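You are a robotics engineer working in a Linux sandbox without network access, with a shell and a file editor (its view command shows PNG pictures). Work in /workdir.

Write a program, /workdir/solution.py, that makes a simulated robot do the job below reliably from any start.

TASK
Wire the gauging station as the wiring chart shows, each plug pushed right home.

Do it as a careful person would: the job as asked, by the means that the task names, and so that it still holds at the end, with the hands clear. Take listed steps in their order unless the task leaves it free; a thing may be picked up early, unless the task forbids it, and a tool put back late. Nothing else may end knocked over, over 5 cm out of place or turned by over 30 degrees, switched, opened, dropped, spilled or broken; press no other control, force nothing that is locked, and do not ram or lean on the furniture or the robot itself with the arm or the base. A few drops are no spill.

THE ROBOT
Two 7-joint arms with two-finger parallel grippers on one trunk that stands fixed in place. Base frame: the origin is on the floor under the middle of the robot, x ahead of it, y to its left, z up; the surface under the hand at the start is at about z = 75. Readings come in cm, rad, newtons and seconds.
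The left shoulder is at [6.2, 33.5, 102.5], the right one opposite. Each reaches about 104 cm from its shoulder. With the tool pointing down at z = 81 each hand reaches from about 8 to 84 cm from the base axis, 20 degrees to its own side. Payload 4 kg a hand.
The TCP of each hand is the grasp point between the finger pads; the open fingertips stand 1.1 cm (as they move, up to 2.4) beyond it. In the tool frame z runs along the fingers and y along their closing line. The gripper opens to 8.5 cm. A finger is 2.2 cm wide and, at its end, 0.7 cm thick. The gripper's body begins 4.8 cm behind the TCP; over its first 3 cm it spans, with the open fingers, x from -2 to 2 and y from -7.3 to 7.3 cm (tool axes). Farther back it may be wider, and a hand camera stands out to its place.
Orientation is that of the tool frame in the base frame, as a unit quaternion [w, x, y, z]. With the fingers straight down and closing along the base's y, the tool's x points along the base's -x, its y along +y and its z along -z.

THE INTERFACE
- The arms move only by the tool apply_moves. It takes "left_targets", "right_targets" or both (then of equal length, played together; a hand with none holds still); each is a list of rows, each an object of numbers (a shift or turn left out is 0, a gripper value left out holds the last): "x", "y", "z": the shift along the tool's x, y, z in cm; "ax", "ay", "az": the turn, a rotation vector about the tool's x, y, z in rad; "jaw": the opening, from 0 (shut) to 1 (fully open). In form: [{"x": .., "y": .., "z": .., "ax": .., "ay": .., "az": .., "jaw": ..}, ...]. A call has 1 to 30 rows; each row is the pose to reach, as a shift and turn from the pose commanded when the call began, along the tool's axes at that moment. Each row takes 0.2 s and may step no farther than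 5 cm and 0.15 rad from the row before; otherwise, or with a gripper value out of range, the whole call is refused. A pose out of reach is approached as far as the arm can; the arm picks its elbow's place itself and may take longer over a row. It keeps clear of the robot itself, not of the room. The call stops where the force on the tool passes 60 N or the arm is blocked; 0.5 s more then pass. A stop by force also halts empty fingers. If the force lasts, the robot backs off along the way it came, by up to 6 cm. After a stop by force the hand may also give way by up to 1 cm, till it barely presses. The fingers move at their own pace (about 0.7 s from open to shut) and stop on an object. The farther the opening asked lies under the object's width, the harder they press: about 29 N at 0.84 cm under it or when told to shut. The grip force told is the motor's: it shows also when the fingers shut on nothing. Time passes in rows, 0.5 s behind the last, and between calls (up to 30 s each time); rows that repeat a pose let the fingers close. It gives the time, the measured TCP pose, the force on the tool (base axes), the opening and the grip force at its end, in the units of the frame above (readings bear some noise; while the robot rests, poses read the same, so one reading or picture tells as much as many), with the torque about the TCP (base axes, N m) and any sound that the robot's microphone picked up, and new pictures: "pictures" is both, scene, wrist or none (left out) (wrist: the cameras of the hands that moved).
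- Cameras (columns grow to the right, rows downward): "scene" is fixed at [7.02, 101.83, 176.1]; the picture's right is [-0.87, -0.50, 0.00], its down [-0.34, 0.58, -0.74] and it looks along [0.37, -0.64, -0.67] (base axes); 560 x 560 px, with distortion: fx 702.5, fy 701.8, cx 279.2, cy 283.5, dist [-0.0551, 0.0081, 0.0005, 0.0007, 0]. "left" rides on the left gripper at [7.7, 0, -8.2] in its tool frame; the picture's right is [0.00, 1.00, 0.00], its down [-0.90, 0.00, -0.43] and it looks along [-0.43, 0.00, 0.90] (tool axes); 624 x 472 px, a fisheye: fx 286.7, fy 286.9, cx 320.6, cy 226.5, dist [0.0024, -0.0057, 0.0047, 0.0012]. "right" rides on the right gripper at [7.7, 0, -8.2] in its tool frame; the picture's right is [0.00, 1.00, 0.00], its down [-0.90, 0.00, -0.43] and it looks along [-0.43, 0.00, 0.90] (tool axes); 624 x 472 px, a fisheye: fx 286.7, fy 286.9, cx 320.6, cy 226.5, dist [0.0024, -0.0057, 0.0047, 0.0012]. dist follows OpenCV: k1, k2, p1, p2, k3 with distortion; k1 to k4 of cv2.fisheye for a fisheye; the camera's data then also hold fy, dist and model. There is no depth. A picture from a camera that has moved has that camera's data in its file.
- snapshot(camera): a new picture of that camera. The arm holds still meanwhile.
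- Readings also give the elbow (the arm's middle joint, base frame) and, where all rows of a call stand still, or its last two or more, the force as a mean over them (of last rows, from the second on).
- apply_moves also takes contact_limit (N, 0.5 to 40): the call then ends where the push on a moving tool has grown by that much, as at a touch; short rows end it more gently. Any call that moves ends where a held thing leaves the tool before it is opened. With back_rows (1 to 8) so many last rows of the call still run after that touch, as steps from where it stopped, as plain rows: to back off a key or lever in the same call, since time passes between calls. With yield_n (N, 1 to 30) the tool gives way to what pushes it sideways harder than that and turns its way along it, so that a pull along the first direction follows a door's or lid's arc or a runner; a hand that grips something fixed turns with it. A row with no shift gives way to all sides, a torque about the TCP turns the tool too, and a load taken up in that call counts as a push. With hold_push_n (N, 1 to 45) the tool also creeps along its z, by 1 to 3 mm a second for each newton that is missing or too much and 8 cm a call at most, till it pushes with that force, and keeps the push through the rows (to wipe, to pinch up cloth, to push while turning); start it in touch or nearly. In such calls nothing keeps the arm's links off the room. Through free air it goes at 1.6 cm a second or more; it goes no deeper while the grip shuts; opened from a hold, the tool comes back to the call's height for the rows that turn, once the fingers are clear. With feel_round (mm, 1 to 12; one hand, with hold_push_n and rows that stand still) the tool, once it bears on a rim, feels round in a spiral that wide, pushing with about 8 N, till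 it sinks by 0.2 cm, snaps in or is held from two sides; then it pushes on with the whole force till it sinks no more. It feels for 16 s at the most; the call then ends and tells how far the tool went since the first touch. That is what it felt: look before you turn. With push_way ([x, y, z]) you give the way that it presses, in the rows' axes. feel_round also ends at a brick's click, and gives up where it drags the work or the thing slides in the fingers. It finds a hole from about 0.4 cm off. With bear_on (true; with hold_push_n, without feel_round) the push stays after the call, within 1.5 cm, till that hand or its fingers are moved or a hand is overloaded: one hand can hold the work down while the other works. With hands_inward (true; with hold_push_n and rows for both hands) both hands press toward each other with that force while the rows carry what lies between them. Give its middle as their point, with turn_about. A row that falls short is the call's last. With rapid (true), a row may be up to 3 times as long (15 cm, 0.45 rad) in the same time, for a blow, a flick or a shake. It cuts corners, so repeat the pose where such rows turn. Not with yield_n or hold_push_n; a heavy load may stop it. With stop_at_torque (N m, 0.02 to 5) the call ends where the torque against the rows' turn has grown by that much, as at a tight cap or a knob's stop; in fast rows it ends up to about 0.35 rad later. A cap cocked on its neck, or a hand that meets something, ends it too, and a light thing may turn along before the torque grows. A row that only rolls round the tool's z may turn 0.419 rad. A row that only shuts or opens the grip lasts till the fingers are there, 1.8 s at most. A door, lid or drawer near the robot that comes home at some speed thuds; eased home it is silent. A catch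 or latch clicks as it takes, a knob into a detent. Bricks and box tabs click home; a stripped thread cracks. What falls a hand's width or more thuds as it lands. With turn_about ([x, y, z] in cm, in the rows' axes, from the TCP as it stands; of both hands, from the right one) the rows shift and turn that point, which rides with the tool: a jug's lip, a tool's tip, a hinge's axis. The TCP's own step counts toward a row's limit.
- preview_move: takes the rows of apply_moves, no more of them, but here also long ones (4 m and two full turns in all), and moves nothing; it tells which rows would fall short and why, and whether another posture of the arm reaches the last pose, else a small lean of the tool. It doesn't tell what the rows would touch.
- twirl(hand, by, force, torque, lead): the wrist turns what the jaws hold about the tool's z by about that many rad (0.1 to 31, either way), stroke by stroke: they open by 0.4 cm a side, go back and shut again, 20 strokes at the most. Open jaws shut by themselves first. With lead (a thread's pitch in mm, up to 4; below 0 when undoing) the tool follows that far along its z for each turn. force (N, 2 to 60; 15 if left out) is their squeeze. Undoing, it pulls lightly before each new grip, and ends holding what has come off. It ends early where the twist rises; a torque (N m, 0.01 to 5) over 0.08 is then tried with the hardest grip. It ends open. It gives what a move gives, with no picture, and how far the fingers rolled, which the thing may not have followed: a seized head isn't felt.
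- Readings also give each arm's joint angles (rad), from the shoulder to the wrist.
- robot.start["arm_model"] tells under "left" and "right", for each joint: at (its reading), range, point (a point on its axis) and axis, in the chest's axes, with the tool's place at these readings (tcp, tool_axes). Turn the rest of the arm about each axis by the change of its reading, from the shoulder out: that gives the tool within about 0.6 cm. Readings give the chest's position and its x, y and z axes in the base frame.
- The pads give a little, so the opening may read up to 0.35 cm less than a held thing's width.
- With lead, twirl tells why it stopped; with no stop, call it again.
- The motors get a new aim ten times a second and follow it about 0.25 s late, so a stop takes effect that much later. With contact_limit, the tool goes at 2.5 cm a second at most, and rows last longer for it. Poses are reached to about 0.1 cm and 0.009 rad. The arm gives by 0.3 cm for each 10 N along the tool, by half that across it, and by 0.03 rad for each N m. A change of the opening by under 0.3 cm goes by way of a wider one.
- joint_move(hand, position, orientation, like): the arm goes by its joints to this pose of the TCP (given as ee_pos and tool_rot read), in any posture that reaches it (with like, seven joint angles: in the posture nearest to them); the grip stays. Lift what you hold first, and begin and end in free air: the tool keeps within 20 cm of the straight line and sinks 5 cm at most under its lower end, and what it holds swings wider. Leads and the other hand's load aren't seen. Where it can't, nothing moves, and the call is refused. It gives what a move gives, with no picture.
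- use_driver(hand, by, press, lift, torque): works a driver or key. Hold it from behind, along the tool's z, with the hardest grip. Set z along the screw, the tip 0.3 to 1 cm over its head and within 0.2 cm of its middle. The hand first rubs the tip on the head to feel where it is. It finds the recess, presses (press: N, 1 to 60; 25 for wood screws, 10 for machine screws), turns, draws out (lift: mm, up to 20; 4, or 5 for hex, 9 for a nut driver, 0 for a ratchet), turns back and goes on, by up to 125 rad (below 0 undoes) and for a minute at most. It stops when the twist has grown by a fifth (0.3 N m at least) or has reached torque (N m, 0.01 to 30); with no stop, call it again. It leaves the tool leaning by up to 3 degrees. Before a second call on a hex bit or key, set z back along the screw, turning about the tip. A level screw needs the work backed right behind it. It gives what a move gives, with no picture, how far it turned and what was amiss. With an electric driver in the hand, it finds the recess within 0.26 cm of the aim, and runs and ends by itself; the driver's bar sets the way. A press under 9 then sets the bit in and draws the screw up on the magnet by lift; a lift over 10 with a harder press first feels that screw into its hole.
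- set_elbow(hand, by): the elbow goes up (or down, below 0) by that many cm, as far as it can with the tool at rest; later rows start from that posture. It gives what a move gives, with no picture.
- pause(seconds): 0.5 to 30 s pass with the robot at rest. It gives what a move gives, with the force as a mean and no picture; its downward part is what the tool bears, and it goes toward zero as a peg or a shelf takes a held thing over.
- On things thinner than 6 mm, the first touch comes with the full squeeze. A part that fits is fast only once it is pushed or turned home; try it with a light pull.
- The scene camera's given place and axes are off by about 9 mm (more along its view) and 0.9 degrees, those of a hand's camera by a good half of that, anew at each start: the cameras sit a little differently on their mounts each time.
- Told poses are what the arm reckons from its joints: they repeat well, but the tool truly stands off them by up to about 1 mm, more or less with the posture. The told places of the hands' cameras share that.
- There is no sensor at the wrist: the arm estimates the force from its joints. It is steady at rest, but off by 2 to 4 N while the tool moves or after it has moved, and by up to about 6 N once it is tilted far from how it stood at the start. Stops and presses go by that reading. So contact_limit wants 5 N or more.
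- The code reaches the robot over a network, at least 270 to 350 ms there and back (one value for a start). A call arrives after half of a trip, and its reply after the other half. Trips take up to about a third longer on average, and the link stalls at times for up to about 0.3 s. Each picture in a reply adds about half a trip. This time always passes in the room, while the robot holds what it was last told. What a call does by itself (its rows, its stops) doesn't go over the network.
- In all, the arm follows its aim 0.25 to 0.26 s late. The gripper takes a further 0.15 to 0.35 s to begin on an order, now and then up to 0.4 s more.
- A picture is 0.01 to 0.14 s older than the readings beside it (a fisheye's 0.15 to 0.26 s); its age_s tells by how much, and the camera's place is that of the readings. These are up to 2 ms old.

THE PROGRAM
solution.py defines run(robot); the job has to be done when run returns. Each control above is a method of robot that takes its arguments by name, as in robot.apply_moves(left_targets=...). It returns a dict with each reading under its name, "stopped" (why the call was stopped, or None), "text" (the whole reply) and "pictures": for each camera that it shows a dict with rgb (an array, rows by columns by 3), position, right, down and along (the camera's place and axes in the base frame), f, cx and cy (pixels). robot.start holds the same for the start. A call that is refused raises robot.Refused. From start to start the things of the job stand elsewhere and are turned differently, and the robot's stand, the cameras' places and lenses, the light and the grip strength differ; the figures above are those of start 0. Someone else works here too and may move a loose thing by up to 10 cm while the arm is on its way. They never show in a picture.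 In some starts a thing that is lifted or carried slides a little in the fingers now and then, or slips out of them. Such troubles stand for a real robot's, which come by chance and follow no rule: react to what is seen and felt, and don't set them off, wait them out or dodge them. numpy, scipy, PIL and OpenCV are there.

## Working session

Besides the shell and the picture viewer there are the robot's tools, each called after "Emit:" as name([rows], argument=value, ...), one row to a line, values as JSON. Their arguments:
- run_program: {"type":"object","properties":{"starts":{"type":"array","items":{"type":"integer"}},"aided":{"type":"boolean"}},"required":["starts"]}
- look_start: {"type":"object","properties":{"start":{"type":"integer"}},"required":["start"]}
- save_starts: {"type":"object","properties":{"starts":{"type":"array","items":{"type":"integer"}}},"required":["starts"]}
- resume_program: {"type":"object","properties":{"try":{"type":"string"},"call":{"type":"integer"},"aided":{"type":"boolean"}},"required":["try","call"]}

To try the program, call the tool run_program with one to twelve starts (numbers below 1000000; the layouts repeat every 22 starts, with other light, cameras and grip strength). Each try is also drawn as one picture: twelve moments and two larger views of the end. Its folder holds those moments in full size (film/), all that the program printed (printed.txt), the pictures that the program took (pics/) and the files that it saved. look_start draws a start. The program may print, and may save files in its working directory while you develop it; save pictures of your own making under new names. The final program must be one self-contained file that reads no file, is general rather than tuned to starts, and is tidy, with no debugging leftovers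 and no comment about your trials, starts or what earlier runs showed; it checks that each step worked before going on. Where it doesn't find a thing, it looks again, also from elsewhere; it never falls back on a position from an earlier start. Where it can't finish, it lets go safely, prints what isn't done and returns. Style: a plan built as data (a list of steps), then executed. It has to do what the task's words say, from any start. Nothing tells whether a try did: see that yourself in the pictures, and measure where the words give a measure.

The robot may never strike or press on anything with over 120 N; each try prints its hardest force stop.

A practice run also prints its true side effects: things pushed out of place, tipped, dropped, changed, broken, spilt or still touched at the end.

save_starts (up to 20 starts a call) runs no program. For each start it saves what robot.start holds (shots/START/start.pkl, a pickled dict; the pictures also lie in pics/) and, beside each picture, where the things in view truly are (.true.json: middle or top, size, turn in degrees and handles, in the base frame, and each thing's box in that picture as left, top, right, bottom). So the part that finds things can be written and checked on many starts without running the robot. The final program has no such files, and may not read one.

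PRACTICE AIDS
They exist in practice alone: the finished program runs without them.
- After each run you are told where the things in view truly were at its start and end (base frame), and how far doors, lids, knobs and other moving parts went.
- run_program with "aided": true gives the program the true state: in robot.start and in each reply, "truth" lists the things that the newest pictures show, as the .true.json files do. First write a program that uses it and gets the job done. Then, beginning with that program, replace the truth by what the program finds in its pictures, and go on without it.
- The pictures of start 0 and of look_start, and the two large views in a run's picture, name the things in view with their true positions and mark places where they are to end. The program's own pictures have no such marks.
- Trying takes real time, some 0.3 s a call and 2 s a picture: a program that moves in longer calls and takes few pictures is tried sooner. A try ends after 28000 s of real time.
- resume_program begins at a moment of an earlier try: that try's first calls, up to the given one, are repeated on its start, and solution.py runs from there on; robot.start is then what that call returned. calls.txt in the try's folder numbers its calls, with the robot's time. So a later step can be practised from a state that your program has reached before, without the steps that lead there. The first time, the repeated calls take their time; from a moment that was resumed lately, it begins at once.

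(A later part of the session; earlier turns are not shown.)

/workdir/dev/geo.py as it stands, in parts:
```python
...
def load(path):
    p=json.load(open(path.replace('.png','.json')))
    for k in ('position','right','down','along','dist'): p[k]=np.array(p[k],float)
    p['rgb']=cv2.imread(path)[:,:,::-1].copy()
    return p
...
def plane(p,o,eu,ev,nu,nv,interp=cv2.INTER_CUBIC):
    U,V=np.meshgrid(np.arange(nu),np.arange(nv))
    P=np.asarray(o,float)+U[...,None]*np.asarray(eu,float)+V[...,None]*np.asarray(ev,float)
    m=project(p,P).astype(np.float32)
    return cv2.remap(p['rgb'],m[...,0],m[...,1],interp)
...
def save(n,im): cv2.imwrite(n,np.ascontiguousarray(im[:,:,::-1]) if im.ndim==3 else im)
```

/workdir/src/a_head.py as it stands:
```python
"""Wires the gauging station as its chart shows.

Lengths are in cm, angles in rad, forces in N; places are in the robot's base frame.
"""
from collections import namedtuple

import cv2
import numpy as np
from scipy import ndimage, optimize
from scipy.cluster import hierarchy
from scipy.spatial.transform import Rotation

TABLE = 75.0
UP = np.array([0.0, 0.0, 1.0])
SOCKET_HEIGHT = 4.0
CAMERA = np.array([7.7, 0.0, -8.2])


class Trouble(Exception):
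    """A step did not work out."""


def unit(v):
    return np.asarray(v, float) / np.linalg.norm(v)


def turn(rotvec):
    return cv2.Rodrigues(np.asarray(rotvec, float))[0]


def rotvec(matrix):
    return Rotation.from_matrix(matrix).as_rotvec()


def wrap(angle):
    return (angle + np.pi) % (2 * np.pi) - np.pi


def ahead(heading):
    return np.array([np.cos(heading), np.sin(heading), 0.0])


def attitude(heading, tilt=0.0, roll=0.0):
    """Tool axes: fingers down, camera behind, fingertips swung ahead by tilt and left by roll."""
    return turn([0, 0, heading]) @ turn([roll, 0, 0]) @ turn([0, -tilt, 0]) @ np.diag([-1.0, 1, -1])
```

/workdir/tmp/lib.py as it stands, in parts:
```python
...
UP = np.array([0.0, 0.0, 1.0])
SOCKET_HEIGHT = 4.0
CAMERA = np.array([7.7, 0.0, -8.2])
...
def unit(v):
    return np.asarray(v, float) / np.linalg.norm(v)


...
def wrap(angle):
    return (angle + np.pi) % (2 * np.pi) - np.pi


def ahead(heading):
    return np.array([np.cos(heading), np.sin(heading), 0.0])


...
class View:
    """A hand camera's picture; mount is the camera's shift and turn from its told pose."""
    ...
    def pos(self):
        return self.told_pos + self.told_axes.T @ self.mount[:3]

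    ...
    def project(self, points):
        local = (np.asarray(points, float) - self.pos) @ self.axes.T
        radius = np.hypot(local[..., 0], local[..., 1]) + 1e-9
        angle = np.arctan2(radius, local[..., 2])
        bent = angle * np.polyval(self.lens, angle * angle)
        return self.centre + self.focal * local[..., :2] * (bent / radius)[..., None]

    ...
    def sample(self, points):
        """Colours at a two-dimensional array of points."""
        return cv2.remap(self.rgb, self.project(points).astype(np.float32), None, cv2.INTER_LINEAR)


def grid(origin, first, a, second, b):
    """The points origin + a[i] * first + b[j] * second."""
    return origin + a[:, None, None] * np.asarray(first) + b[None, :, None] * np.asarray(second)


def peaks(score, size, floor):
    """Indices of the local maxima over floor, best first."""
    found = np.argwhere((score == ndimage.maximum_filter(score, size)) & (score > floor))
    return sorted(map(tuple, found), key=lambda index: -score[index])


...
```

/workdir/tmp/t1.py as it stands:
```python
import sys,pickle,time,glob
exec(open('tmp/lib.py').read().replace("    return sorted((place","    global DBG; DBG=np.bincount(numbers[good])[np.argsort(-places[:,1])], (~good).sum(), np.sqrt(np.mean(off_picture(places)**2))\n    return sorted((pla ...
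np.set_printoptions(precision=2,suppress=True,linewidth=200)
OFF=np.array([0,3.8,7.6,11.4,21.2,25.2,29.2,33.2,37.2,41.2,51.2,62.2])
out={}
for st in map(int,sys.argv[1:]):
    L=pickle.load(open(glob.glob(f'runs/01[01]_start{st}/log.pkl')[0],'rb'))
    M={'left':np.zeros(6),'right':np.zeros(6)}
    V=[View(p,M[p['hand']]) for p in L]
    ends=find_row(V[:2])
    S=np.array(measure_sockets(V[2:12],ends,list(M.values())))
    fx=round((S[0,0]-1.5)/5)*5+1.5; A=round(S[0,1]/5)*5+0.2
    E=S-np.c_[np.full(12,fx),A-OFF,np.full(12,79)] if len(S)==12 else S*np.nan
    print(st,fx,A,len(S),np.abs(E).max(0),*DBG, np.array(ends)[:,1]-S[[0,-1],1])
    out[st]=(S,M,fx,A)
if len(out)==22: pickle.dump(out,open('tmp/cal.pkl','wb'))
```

View /workdir/runs/011_start16/film.png

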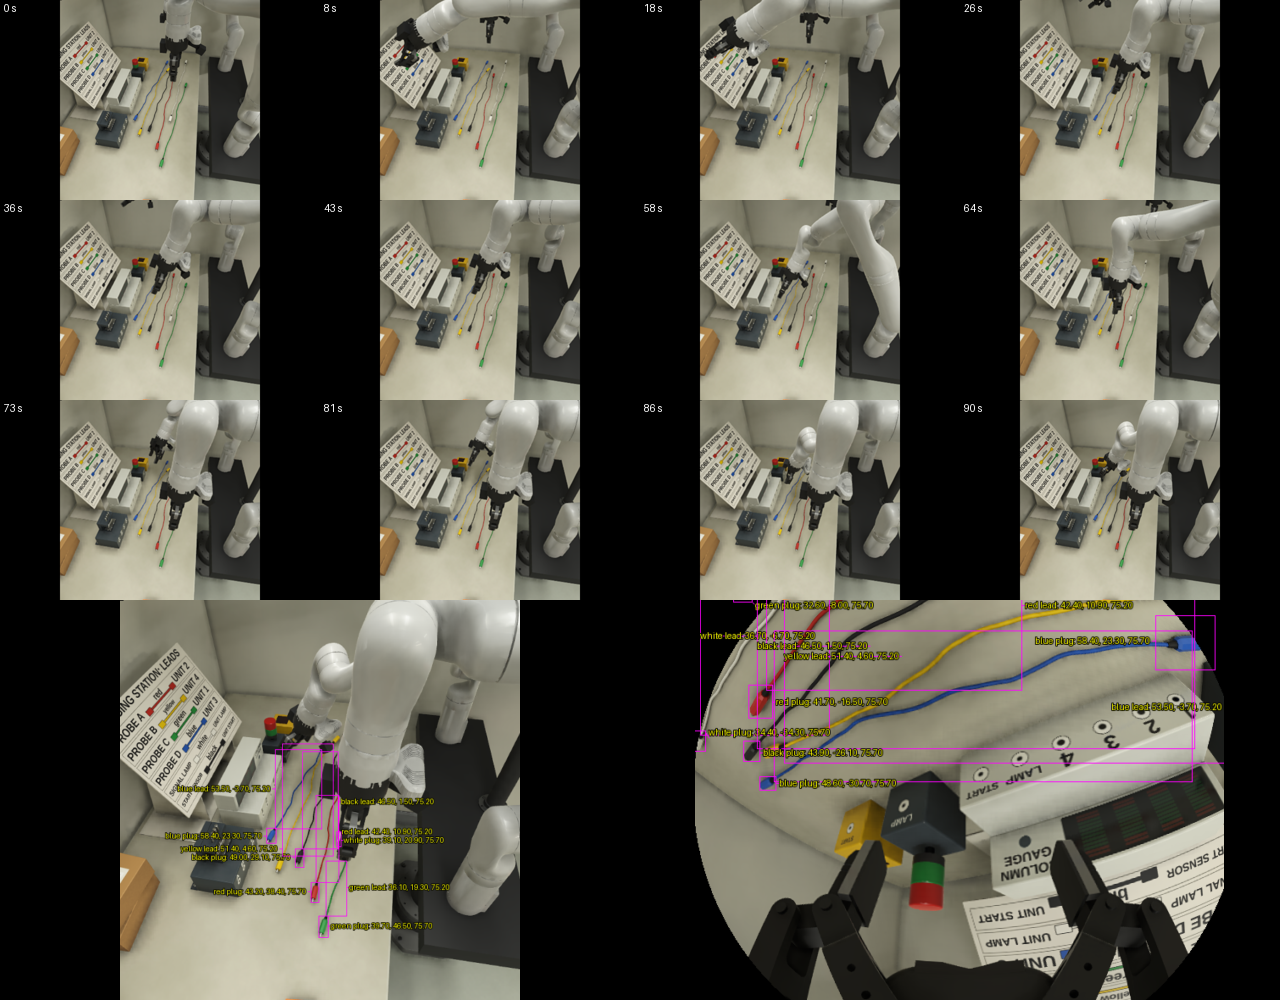

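```bash
cd /workdir && python tmp/t1.py $(seq 0 21) > /dev/null; cat > src/e_plugs.py <<'EOF'
# ---------------------------------------------------------------- leads on the bench

# Logarithm of each colour's red, green and blue over those of the bench top.
TINTS = {"red": (0.1, -0.75, -0.7), "yellow": (0.3, 0.15, -1.05), "green": (-0.8, -0.1, -0.5),
         "blue": (-1.1, -0.55, 0.15), "white": (0.3, 0.32, 0.38), "black": (-1.1, -1.1, -1.0)}
Plug = namedtuple("Plug", "colour pos heading score")


def colour_shares(tint):
    """For each colour, how fully (0 to 1) the pixels of a tint picture show it."""
    light = tint.mean(-1)
    hue = tint - light[..., None]
    strength = np.linalg.norm(hue, axis=-1) + 1e-6
    shares = {}
    for colour, model in TINTS.items():
        model_hue = np.array(model) - np.mean(model)
        if colour in ("white", "black"):
            share = np.clip(light / np.mean(model) * 1.5 - 0.3, 0, 1) * np.clip(2.0 - strength / 0.17, 0, 1)
        else:
            along = hue @ unit(model_hue)
            share = np.clip(along / np.linalg.norm(model_hue) * 1.7 - 0.3, 0, 1) * np.clip(
                (along / strength - 0.8) / 0.1, 0, 1)
        shares[colour] = share.astype(np.float32)
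    return shares


def patch(along, across):
    """Points spread over two strips that lie mirrored about a plug's axis."""
    u, v = np.meshgrid(np.linspace(*along, 2 + int(abs(along[1] - along[0]) / 0.25)), np.linspace(*across, 3))
    return np.r_[np.c_[u.ravel(), v.ravel()], np.c_[u.ravel(), -v.ravel()]]


class Bench:
    """What one view shows of the bench top, redrawn as seen from above."""
    STEP = 0.1
    # A plug's outline, pin ahead: (points, whether to look for black, not its own colour, weight).
    OUTLINE = [(patch((-1.6, 1.6), (0.1, 0.55)), False, 0.45), (patch((1.35, 1.6), (0.1, 0.45)), False, 0.15),
               (patch((-1.6, -1.35), (0.1, 0.45)), False, 0.1), (patch((-1.6, 1.6), (0.95, 1.2)), False, -0.45),
               (patch((1.9, 2.15), (0.1, 0.6)), False, -0.15), (patch((-2.3, -2.0), (0.55, 0.8)), False, -0.1),
               (patch((-2.6, -2.1), (0.0, 0.2)), True, 0.15), (patch((2.3, 2.8), (0.0, 0.2)), True, -0.1),
               (patch((-4.0, -3.2), (0.0, 0.12)), False, 0.15), (patch((3.3, 4.0), (0.0, 0.12)), False, -0.1)]

    def __init__(self, view, station, centre, size):
        self.view, self.corner = view, np.array([centre[0] - size[0], centre[1] - size[1], PLUG_LEVEL])
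        points = grid(self.corner, [1, 0, 0], np.arange(0, 2 * size[0], self.STEP),
                      [0, 1, 0], np.arange(0, 2 * size[1], self.STEP))
        pixels, image = view.project(points), view.sample(points)
        sight = points - view.pos
        self.seen = (station.on_bench(points) & (pixels[..., 1] > 2) & (pixels[..., 1] < 268)
                     & (np.linalg.norm(pixels - view.centre, axis=-1) < 285)
                     & (np.linalg.norm(sight, axis=-1) < -1.75 * sight[..., 2]))
        nearest = ndimage.distance_transform_edt(~self.seen, return_distances=False, return_indices=True)
        coarse = image[tuple(nearest)][::4, ::4].astype(np.uint8)
        top = cv2.resize(cv2.medianBlur(coarse, 15), image.shape[1::-1]).astype(np.float32)
        self.tint = np.log((image + 3) / (top + 3)) * self.seen[..., None]
        self.shares = colour_shares(self.tint)

    def read(self, layer, points):
        """A layer's values at a two-dimensional array of places."""
        cells = ((points[..., :2] - self.corner[:2]) / self.STEP).astype(np.float32)
        return cv2.remap(layer, cells[..., 1], cells[..., 0], cv2.INTER_LINEAR)

    def fit(self, colour, pose, shifts, turns):
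        """The best of the poses (x, y, heading) round a given one, and its score."""
        poses = pose + np.stack(np.meshgrid(shifts, shifts, turns), -1).reshape(-1, 3)
        cos, sin = np.cos(poses[:, 2:]), np.sin(poses[:, 2:])
        scores = 0.0
        for outline, black, weight in self.OUTLINE:
            u, v = outline.T
            points = np.stack([poses[:, :1] + u * cos - v * sin, poses[:, 1:2] + u * sin + v * cos], -1)
            scores = scores + weight * self.read(self.shares["black" if black else colour], points).mean(1)
        return poses[scores.argmax()], scores.max()

    def plugs(self, colour):
        """The plugs of one colour, the clearest first."""
        thick = cv2.GaussianBlur(self.shares[colour], (0, 0), 0.6 / self.STEP)
        plugs = []
        for cell in peaks(thick, 25, 0.4)[:8]:
            pose = np.r_[self.corner[:2] + np.array(cell) * self.STEP, 0.0]
            pose, _ = self.fit(colour, pose, np.arange(-5, 6) * 0.25, np.arange(36) * np.pi / 18)
            pose, score = self.fit(colour, pose, np.arange(-6, 7) * 0.05, np.arange(-8, 9) * 0.02)
            if score > FLOOR:
                plugs.append(Plug(colour, np.r_[pose[:2], PLUG_LEVEL], wrap(pose[2]), score))
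        return distinct(plugs)


def distinct(plugs):
    """One plug for each place, the clearest first."""
    kept = []
    for plug in sorted(plugs, key=lambda plug: -plug.score):
        if all(np.linalg.norm(plug.pos - other.pos) > 1.4 for other in kept):
            kept.append(plug)
    return kept


EOF
sed -i 's/^SOCKET_HEIGHT = 4.0/SOCKET_HEIGHT = 4.0\nPLUG_LEVEL = TABLE + 0.7/' src/a_head.py
cat src/[a-e]_*.py > tmp/lib.py
cat > tmp/t5.py <<'EOF'
import sys,pickle,time,glob,json
exec(open('tmp/lib.py').read())
FLOOR=0.3
np.set_printoptions(precision=2,suppress=True,linewidth=200)
cal=pickle.load(open('tmp/cal.pkl','rb'))
class St:
    def __init__(s,S): s.S=S
    def on_bench(s,p): return (p[...,0]<s.S[:,0].mean()-0.9)&(p[...,0]>s.S[:,0].mean()-37)&(p[...,1]<s.S[0,1]+18)&(p[...,1]>s.S[-1,1]-25)
ims=[]
for st in range(22):
    if st==16: continue
    L=pickle.load(open(glob.glob(f'runs/01[01]_start{st}/log.pkl')[0],'rb'))
    S,M,fx,A=cal[st]; T={}
    for f in glob.glob(f'shots/{st}/pics/*.true.json'):
        for t in json.load(open(f))['things']:
            if 'plug' in t['name']: T[tuple(t['centre'])]=t['name'].split()[0]
    t0=time.time()
    B=[Bench(View(L[i],M[L[i]['hand']]),St(S),[fx-19,A-u],(20,36)) for i,u in ((13,7),(14,59))]
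    out=''
    for c in TINTS:
        P=distinct([p for b in B for p in b.plugs(c)])
        out+=f' {c[:3]}:'
        for p in P:
            e=[np.linalg.norm(p.pos[:2]-np.array(k[:2])-(0.18 if c not in('white','black') else -0.18)*ahead(p.heading)[:2]) for k,n in T.items() if n==c]
            out+=f' {p.score:.2f}/{min(e) if e else 0:.1f}'+('!' if np.sin(p.heading)*(p.pos[1]-np.mean([q.pos[1] for q in P[:2]]))<0 else '')
    print(st,f'{time.time()-t0:.1f}',out)
EOF
python tmp/t5.py
```

```text
0 0.8  red: 0.96/0.1 0.91/0.1 yel: 0.84/0.0 gre: 0.95/0.1 0.89/0.3 blu: 0.89/0.3 0.89/0.1 whi: 0.86/0.1 0.74/0.0 bla: 0.92/0.1 0.90/0.2
1 0.8  red: 0.97/0.1 0.91/0.3 yel: 0.89/0.0 0.84/0.0 gre: 0.96/0.2 0.96/0.2 blu: 0.92/0.1 0.87/0.2 whi: 0.70/0.1 0.69/0.1 bla: 0.96/0.2 0.92/0.2
2 0.9  red: 0.96/0.1 0.91/0.4 yel: 0.88/0.0 0.83/0.0 0.38/0.0 gre: 0.96/0.2 0.94/0.2 blu: 0.92/0.2 0.85/0.7 whi: 0.87/0.3 0.69/0.2 bla: 0.93/0.2 0.93/0.2
3 0.8  red: 0.96/0.0 0.93/0.3 yel: 0.91/0.0 0.83/0.0 gre: 0.96/0.1 0.94/0.2 blu: 0.89/0.3 0.89/0.2 whi: 0.90/0.1 0.65/0.1 bla: 0.93/0.1 0.91/0.1 0.61/3.3
4 0.8  red: 0.94/0.1 0.91/0.1 yel: 0.80/0.0 gre: 0.93/0.1 0.93/0.2 blu: 0.93/0.0 0.82/0.2 whi: 0.80/0.1 0.54/0.1 bla: 0.91/0.1 0.90/0.2
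5 0.8  red: 0.95/0.0 0.92/0.2 yel: 0.88/0.0 0.84/0.0 gre: 0.95/0.1 0.93/0.2 blu: 0.92/0.1 0.85/0.2 whi: 0.84/0.0 0.74/0.1 bla: 0.93/0.0 0.79/0.0
6 0.9  red: 0.98/0.0 0.93/0.2 yel: 0.89/0.0 0.88/0.0 gre: 0.98/0.1 0.91/0.3 blu: 0.91/0.1 0.90/0.1 whi: 0.78/0.1 0.50/0.2 bla: 0.95/0.2 0.93/0.1
7 0.8  red: 0.95/0.2 0.91/0.3 yel: 0.85/0.0 0.83/0.0 gre: 0.95/0.2 0.94/0.2 blu: 0.88/0.1 whi: 0.84/0.2 0.63/0.1 bla: 0.96/0.3 0.92/0.2 0.61/8.4
8 0.7  red: 0.96/0.0 0.85/0.2 yel: 0.89/0.0 0.85/0.0 gre: 0.96/0.1 0.92/0.2 blu: 0.94/0.2 0.88/0.2 whi: 0.87/0.3 0.59/0.1 bla: 0.95/0.1 0.92/0.1
9 0.9  red: 0.98/0.1 0.92/0.2 yel: 0.89/0.0 0.87/0.0 gre: 0.97/0.1 0.93/0.2 blu: 0.93/0.0 0.91/0.3 whi: 0.77/0.1 0.77/0.1 bla: 0.97/0.0 0.79/0.1 0.53/17.3! 0.38/21.5! 0.36/3.0
10 0.8  red: 0.93/0.0 0.92/0.2 yel: 0.84/0.0 0.82/0.0 gre: 0.96/0.0 0.95/0.1 blu: 0.90/0.1 0.85/0.3 whi: 0.78/0.2 0.56/0.0 bla: 0.95/0.1 0.89/0.1
11 0.8  red: 0.95/0.1 0.89/0.2 yel: 0.89/0.0 0.87/0.0 gre: 0.95/0.2 0.93/0.1 blu: 0.88/0.1 0.84/0.2 whi: 0.73/0.2 0.51/0.2 bla: 0.94/0.1 0.85/0.1
12 0.8  red: 0.95/0.2 0.94/0.3 yel: 0.90/0.0 0.85/0.0 gre: 0.97/0.1 0.93/0.2 blu: 0.94/0.0 0.89/0.3 whi: 0.81/0.1 0.67/0.2 bla: 0.94/0.6 0.90/0.5
13 0.9  red: 0.97/0.1 0.88/0.3 0.58/2.2 0.53/19.0! yel: 0.89/0.0 0.87/0.0 gre: 0.96/0.1 0.93/0.3 blu: 0.96/0.1 0.88/0.2 whi: 0.63/0.1 bla: 0.97/0.0 0.84/0.2
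14 0.9  red: 0.98/0.0 0.91/0.3 yel: 0.90/0.0 0.88/0.0 gre: 0.96/0.0 0.92/0.2 blu: 0.92/0.1 0.92/0.0 whi: 0.83/0.1 0.62/0.0 bla: 0.97/0.1 0.87/0.1
15 0.9  red: 0.96/0.1 0.92/0.1 yel: 0.86/0.0 0.85/0.0 gre: 0.95/0.2 0.88/0.2 blu: 0.92/0.1 0.84/0.3 whi: 0.83/0.1 0.62/0.1 bla: 0.91/0.1 0.89/0.2
17 0.8  red: 0.95/0.1 0.93/0.3 yel: 0.86/0.0 0.86/0.0 gre: 0.96/0.2 0.90/0.3 blu: 0.93/0.1 0.90/0.1 whi: 0.84/0.2 0.55/0.1 bla: 0.91/0.4 0.90/0.1
18 0.8  red: 0.96/0.0 0.91/0.3 yel: 0.89/0.0 0.88/0.0 gre: 0.96/0.1 0.92/0.3 blu: 0.94/0.2 0.79/0.2 whi: 0.77/0.2 0.72/0.1 bla: 0.91/0.2 0.81/0.0 0.59/2.6
19 0.7  red: 0.97/0.3 0.94/0.3 yel: 0.90/0.0 0.84/0.0 gre: 0.98/0.2 0.92/0.2 blu: 0.93/0.1 0.89/0.1 whi: 0.77/0.0 0.61/0.2 bla: 0.96/0.3 0.93/0.1
20 0.7  red: 0.97/0.1 0.93/0.2 yel: 0.44/0.0 gre: 0.97/0.0 0.95/0.2 blu: 0.94/0.2 whi: 0.92/0.3 0.81/0.3 bla: 0.90/0.3 0.90/0.1
21 0.7  red: 0.99/0.0 0.93/0.3 yel: 0.89/0.0 0.83/0.0 gre: 0.97/0.1 0.97/0.2 blu: 0.95/0.1 0.91/0.2 whi: 0.96/0.1 0.81/0.1 bla: 0.94/0.1 0.92/0.1 0.63/3.7
```

```bash
cd /workdir && cat > tmp/t6.py <<'EOF'
exec(open('tmp/t5.py').read().split('ims=[]')[0])
ims=[]
for st in map(int,sys.argv[1:]):
    L=pickle.load(open(glob.glob(f'runs/01[01]_start{st}/log.pkl')[0],'rb'))
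    S,M,fx,A=cal[st]
    B=[Bench(View(L[i],M[L[i]['hand']]),St(S),[fx-19,A-u],(20,36)) for i,u in ((13,7),(14,59))]
    row=[]
    for b in B:
        im=np.clip(np.exp(b.tint)*150,0,255)*b.seen[...,None]; im=np.ascontiguousarray(im.astype(np.uint8)[:,:,::-1])
        for c in TINTS:
            for p in b.plugs(c):
                a=((p.pos-b.corner)[:2]/b.STEP)[::-1]; d=ahead(p.heading)[1::-1]*35
                cv2.arrowedLine(im,tuple(a.astype(int)),tuple((a+d).astype(int)),(255,0,255),1)
        row.append(im[::-1,::-1])
    ims.append(np.hstack(row))
cv2.imwrite('tmp/a.png',np.vstack(ims))
EOF
python tmp/t6.py 0 7 13 20
```

```text
(no output)
```

View /workdir/tmp/a.png

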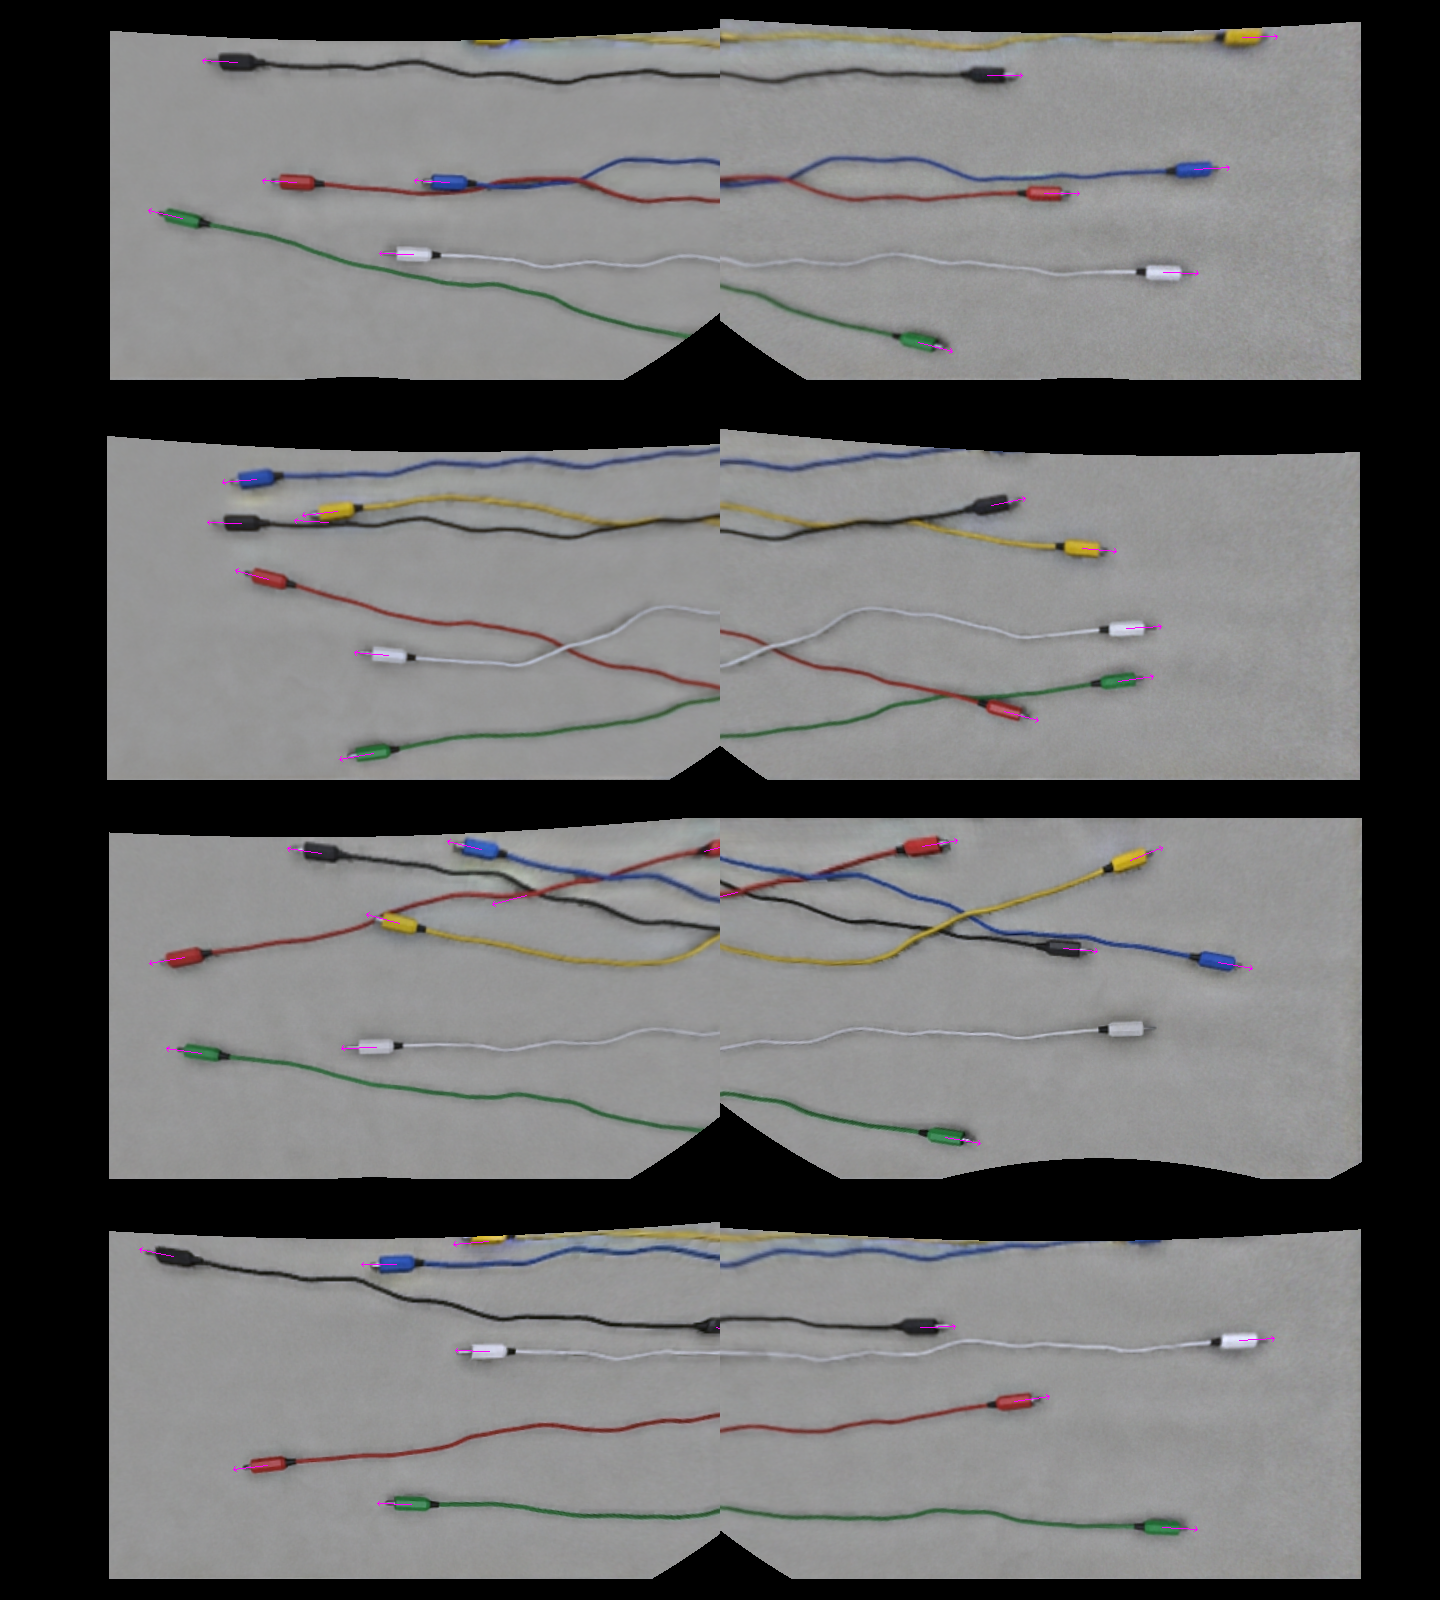

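```bash
cd /workdir && python - <<'EOF'
s=open('src/e_plugs.py').read()
a=s.index("        nearest = ndimage"); b=s.index("        self.shares = colour_shares")
s=s[:a]+"        self.tint = tint_of(image, self.seen)\n"+s[b:]
s=s.replace('''def colour_shares''','''def tint_of(image, seen):
    """The logarithm of a picture over its plain background; 0 where nothing is seen."""
    if not seen.any():
        return image * 0
    filled = np.where(seen[..., None], image, np.median(image[seen], axis=0))
    rough = cv2.resize(cv2.medianBlur(filled[::4, ::4].astype(np.uint8), 17), image.shape[1::-1]) + 3.0
    odd = np.abs(np.log((cv2.GaussianBlur(filled, (0, 0), 1.5) + 3) / rough)).max(-1) > 0.13
    plain = (seen & ~ndimage.binary_dilation(odd, iterations=3))[..., None].astype(np.float32).repeat(3, -1)
    total, weight = (cv2.GaussianBlur(layer, (0, 0), 14) for layer in ((image + 3) * plain, plain))
    return np.log((image + 3) * (weight + 0.01) / (total + 0.01 * rough)).astype(np.float32) * seen[..., None]


def colour_shares''')
s=s.replace('"white": (0.3, 0.32, 0.38)','"white": (0.17, 0.19, 0.24)')
s=s.replace("(patch((-1.6, 1.6), (0.1, 0.55)), False, 0.45), (patch((1.35, 1.6), (0.1, 0.45))","(patch((-1.6, 1.6), (0.3, 0.55)), False, 0.45), (patch((1.35, 1.6), (0.2, 0.45))").replace("(patch((-1.6, -1.35), (0.1, 0.45))","(patch((-1.6, -1.35), (0.2, 0.45))")
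open('src/e_plugs.py','w').write(s)
EOF
cat src/[a-e]_*.py > tmp/lib.py; sed -i 's/mean()-0.9/mean()-0.3/; s/f.{c\[:3\]}:./f" {c[:1]}:"/' tmp/t5.py; python tmp/t5.py | sed 's#/0\.[0-3]##g'
cat > tmp/t7.py <<'EOF'
import sys; sys.path.insert(0,'dev'); from geo import *
L=pickle.load(open('runs/008_start0/log.pkl','rb')); ims=[]
for p in (L[2],L[3]):
    p=dict(p,position=np.array([7.7,0,-8.2]),right=[0,1,0],down=[-0.9025,0,-0.4307],along=[-0.4307,0,0.9025],dist=np.array(p['dist']))
    im=plane(p,[1.1,-9,-9],[0,1/40,0],[0,0,1/40],720,520); im=np.ascontiguousarray(np.clip(im*2.0,0,255).astype(np.uint8))
    for k in range(0,720,40): cv2.line(im,(k,0),(k,520),(255,255,0) if k!=360 else (255,0,0),1); cv2.line(im,(0,k),(720,k),(255,255,0) if k!=360 else (255,0,0),1)
    ims.append(im)
save('tmp/a.png',np.hstack(ims))
EOF
python tmp/t7.py
```

```text
0 1.1  red: 0.95 0.92 yel: 0.83 gre: 0.95 0.89 blu: 0.89 0.89 whi: 0.96 0.90 bla: 0.91 0.91
1 1.2  red: 0.97 0.92 yel: 0.89 0.84 gre: 0.96 0.96 blu: 0.92 0.87 whi: 0.82 0.81 bla: 0.96 0.91 0.54/21.4
2 1.1  red: 0.96 0.92/0.4 yel: 0.88 0.83 0.36 gre: 0.96 0.94 blu: 0.92 0.84/0.7 whi: 0.96 0.85 bla: 0.92 0.92
3 1.2  red: 0.96 0.93 yel: 0.91 0.83 gre: 0.96 0.94 blu: 0.89 0.89 whi: 0.96 0.76 bla: 0.91 0.89 0.59/3.3
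4 1.1  red: 0.94 0.92 yel: 0.80 gre: 0.93 0.93 blu: 0.93 0.83 whi: 0.92 0.79 bla: 0.91 0.90
5 1.1  red: 0.96 0.92 yel: 0.90 0.84 gre: 0.95 0.95 blu: 0.91 0.85 whi: 0.93 0.86 bla: 0.92 0.80
6 1.1  red: 0.98 0.92 yel: 0.90 0.88 gre: 0.98 0.93 blu: 0.91 0.91 whi: 0.87 0.76 bla: 0.95 0.93
7 1.1  red: 0.94 0.94 yel: 0.85 0.83 gre: 0.95 0.94 blu: 0.87 whi: 0.93 0.83 bla: 0.95 0.91 0.57/7.2 0.54/10.1!
8 1.0  red: 0.96 0.85 yel: 0.90 0.85 gre: 0.96 0.94 blu: 0.94 0.89 whi: 0.95 0.82 bla: 0.95 0.93
9 1.0  red: 0.98 0.93 yel: 0.89 0.87 gre: 0.97 0.93 blu: 0.92 0.91 whi: 0.89 0.87 bla: 0.98 0.78 0.66/17.7! 0.64/21.6!
10 0.8  red: 0.96 0.92 yel: 0.82 0.82 gre: 0.96 0.96 blu: 0.90 0.85 whi: 0.93 0.72 bla: 0.95 0.90
11 0.8  red: 0.97 0.92 yel: 0.88 0.87 gre: 0.96 0.95 blu: 0.88 0.87 whi: 0.90 0.82 bla: 0.94 0.83
12 0.9  red: 0.95 0.94 yel: 0.90 0.84 gre: 0.97 0.94 blu: 0.93 0.90/0.4 whi: 0.92 0.78 bla: 0.91/0.6 0.89/0.5
13 1.0  red: 0.97 0.86 0.48/19.0! yel: 0.88 0.87 0.42 gre: 0.95 0.94 blu: 0.95 0.88 whi: 0.83 bla: 0.95 0.87
14 0.9  red: 0.98 0.91 yel: 0.90 0.88 gre: 0.97 0.93 blu: 0.92 0.92 whi: 0.93 0.77 bla: 0.96 0.93
15 0.9  red: 0.96 0.92 yel: 0.86 0.84 gre: 0.95 0.90 blu: 0.91 0.84 whi: 0.94 0.78 bla: 0.90 0.89 0.82/1.4
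17 0.9  red: 0.96 0.93 yel: 0.86 0.86 gre: 0.96 0.91 blu: 0.93 0.90 whi: 0.94 0.83 bla: 0.90/0.4 0.89
18 1.0  red: 0.96 0.91/0.4 yel: 0.89 0.88 gre: 0.95 0.92 blu: 0.93 0.78 whi: 0.89 0.86 bla: 0.90 0.81 0.57/2.6 0.53/7.8
19 0.9  red: 0.97 0.94 yel: 0.90 0.84 gre: 0.98 0.94 blu: 0.92 0.88 whi: 0.85 0.85 bla: 0.95 0.94
20 0.8  red: 0.96 0.93 yel: 0.52 gre: 0.97 0.95 blu: 0.94 whi: 0.97 0.89 bla: 0.92 0.89
21 0.9  red: 0.98 0.94 yel: 0.89 0.83 gre: 0.97 0.97 blu: 0.95 0.91 whi: 0.98 0.88 bla: 0.93 0.92
```

View /workdir/tmp/a.png

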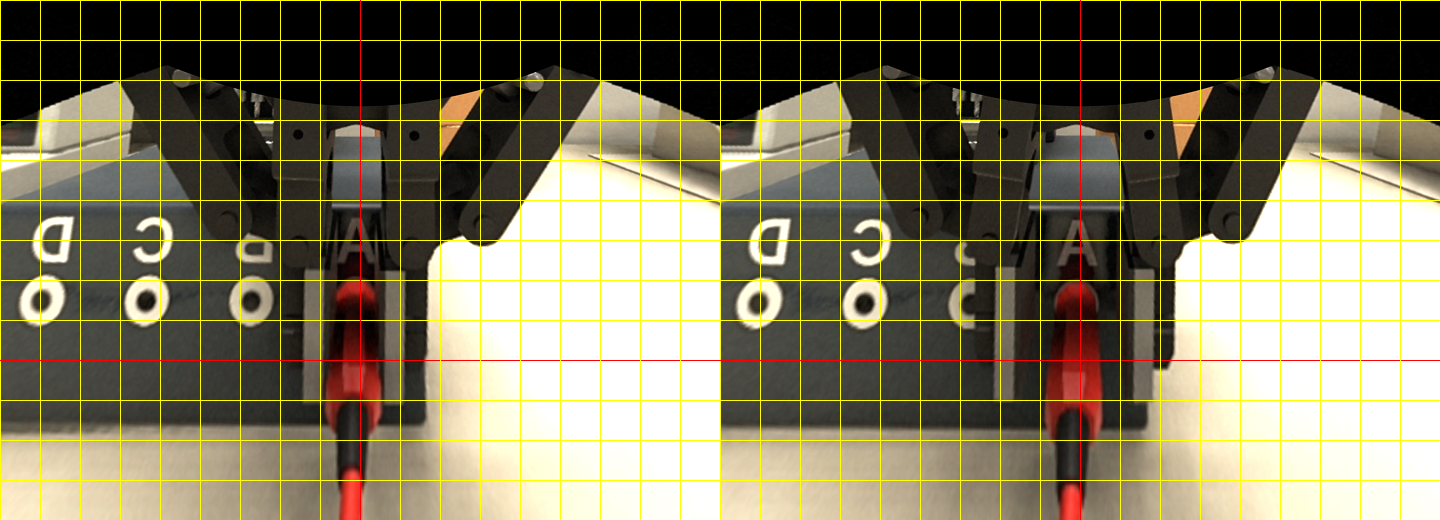

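```bash
cd /workdir && cat > tmp/t8.py <<'EOF'
exec(open('tmp/t5.py').read().split('ims=[]')[0].replace("open('tmp/lib.py').read()","open('tmp/lib.py').read().replace('< 268','< 290')"))
for st in range(22):
    S,M,fx,A=cal[st]; T={}
    for f in glob.glob(f'shots/{st}/pics/*.true.json'):
        for t in json.load(open(f))['things']:
            if t['name'].endswith('lead'):
                c=np.array(t['corners']); T[t['name'][:3]]=sorted([(A-p[1],fx-p[0]) for p in (c[c[:,1].argmax()],c[c[:,1].argmin()])])
    out=''
    for c,(a,b) in T.items():
        if min(a[1],b[1])<7.5:
            ok=[e[1]>6.3 or e[0]+s*2.7<-5 or e[0]+s*2.7>68 for e,s in ((a,-1),(b,1))]
            out+=f' {c}: ({a[0]-2.7:.0f},{a[1]:.1f}) ({b[0]+2.7:.0f},{b[1]:.1f}) {"" if any(ok) else "<<<"};'
    print(st,fx,A,out)
EOF
python tmp/t8.py
```

```text
0 71.5 40.2  bla: (-5,5.3) (50,6.4) ; yel: (20,2.5) (75,2.5) ;
1 66.5 30.2  yel: (14,7.2) (69,10.6) ;
2 61.5 25.2  blu: (21,6.7) (76,4.4) ; bla: (-5,8.1) (49,3.8) ; yel: (9,4.9) (64,12.0) ;
3 71.5 40.2  bla: (-10,3.0) (45,4.1) ;
4 61.5 25.2  bla: (-1,13.3) (53,3.9) ; yel: (16,6.7) (72,0.8) ;
5 61.5 25.2  red: (-0,15.9) (54,6.9) ; blu: (13,3.6) (69,3.1) ;
6 61.5 35.2  red: (-4,18.5) (49,6.5) ; yel: (11,10.4) (66,6.1) ;
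7 66.5 35.2  blu: (-3,6.6) (52,3.6) ;
8 71.5 20.2  red: (-9,16.9) (46,6.6) ; yel: (8,4.6) (64,6.7) ;
9 61.5 25.2  blu: (21,6.4) (76,9.0) ; bla: (-8,18.2) (45,6.5) ;
10 61.5 30.2  blu: (19,3.5) (74,11.6) ; yel: (11,4.8) (67,3.4) <<<;
11 66.5 30.2  bla: (-0,5.0) (55,5.1) <<<; yel: (16,9.7) (71,6.0) ;
12 66.5 40.2  bla: (-13,4.7) (42,12.4) ; yel: (9,3.3) (65,7.3) ;
13 71.5 25.2  red: (-11,14.3) (44,4.2) ; blu: (19,4.5) (73,14.7) ; bla: (3,4.6) (58,13.7) ; yel: (11,12.0) (64,6.1) ;
14 71.5 25.2 
15 61.5 30.2  blu: (8,5.0) (63,3.7) <<<; bla: (-12,4.1) (43,12.4) ;
16 61.5 40.2  blu: (17,3.6) (71,12.4) ;
17 66.5 35.2  bla: (-3,5.1) (52,9.7) ;
18 71.5 20.2  blu: (18,3.5) (73,13.0) ;
19 66.5 35.2  yel: (10,4.0) (66,3.8) <<<;
20 66.5 35.2  blu: (10,5.4) (66,2.7) <<<; bla: (-12,5.2) (43,11.7) ; yel: (20,2.6) (75,1.4) ;
21 61.5 25.2  bla: (-9,8.6) (45,4.7) ; yel: (17,5.5) (72,13.2) ;
```

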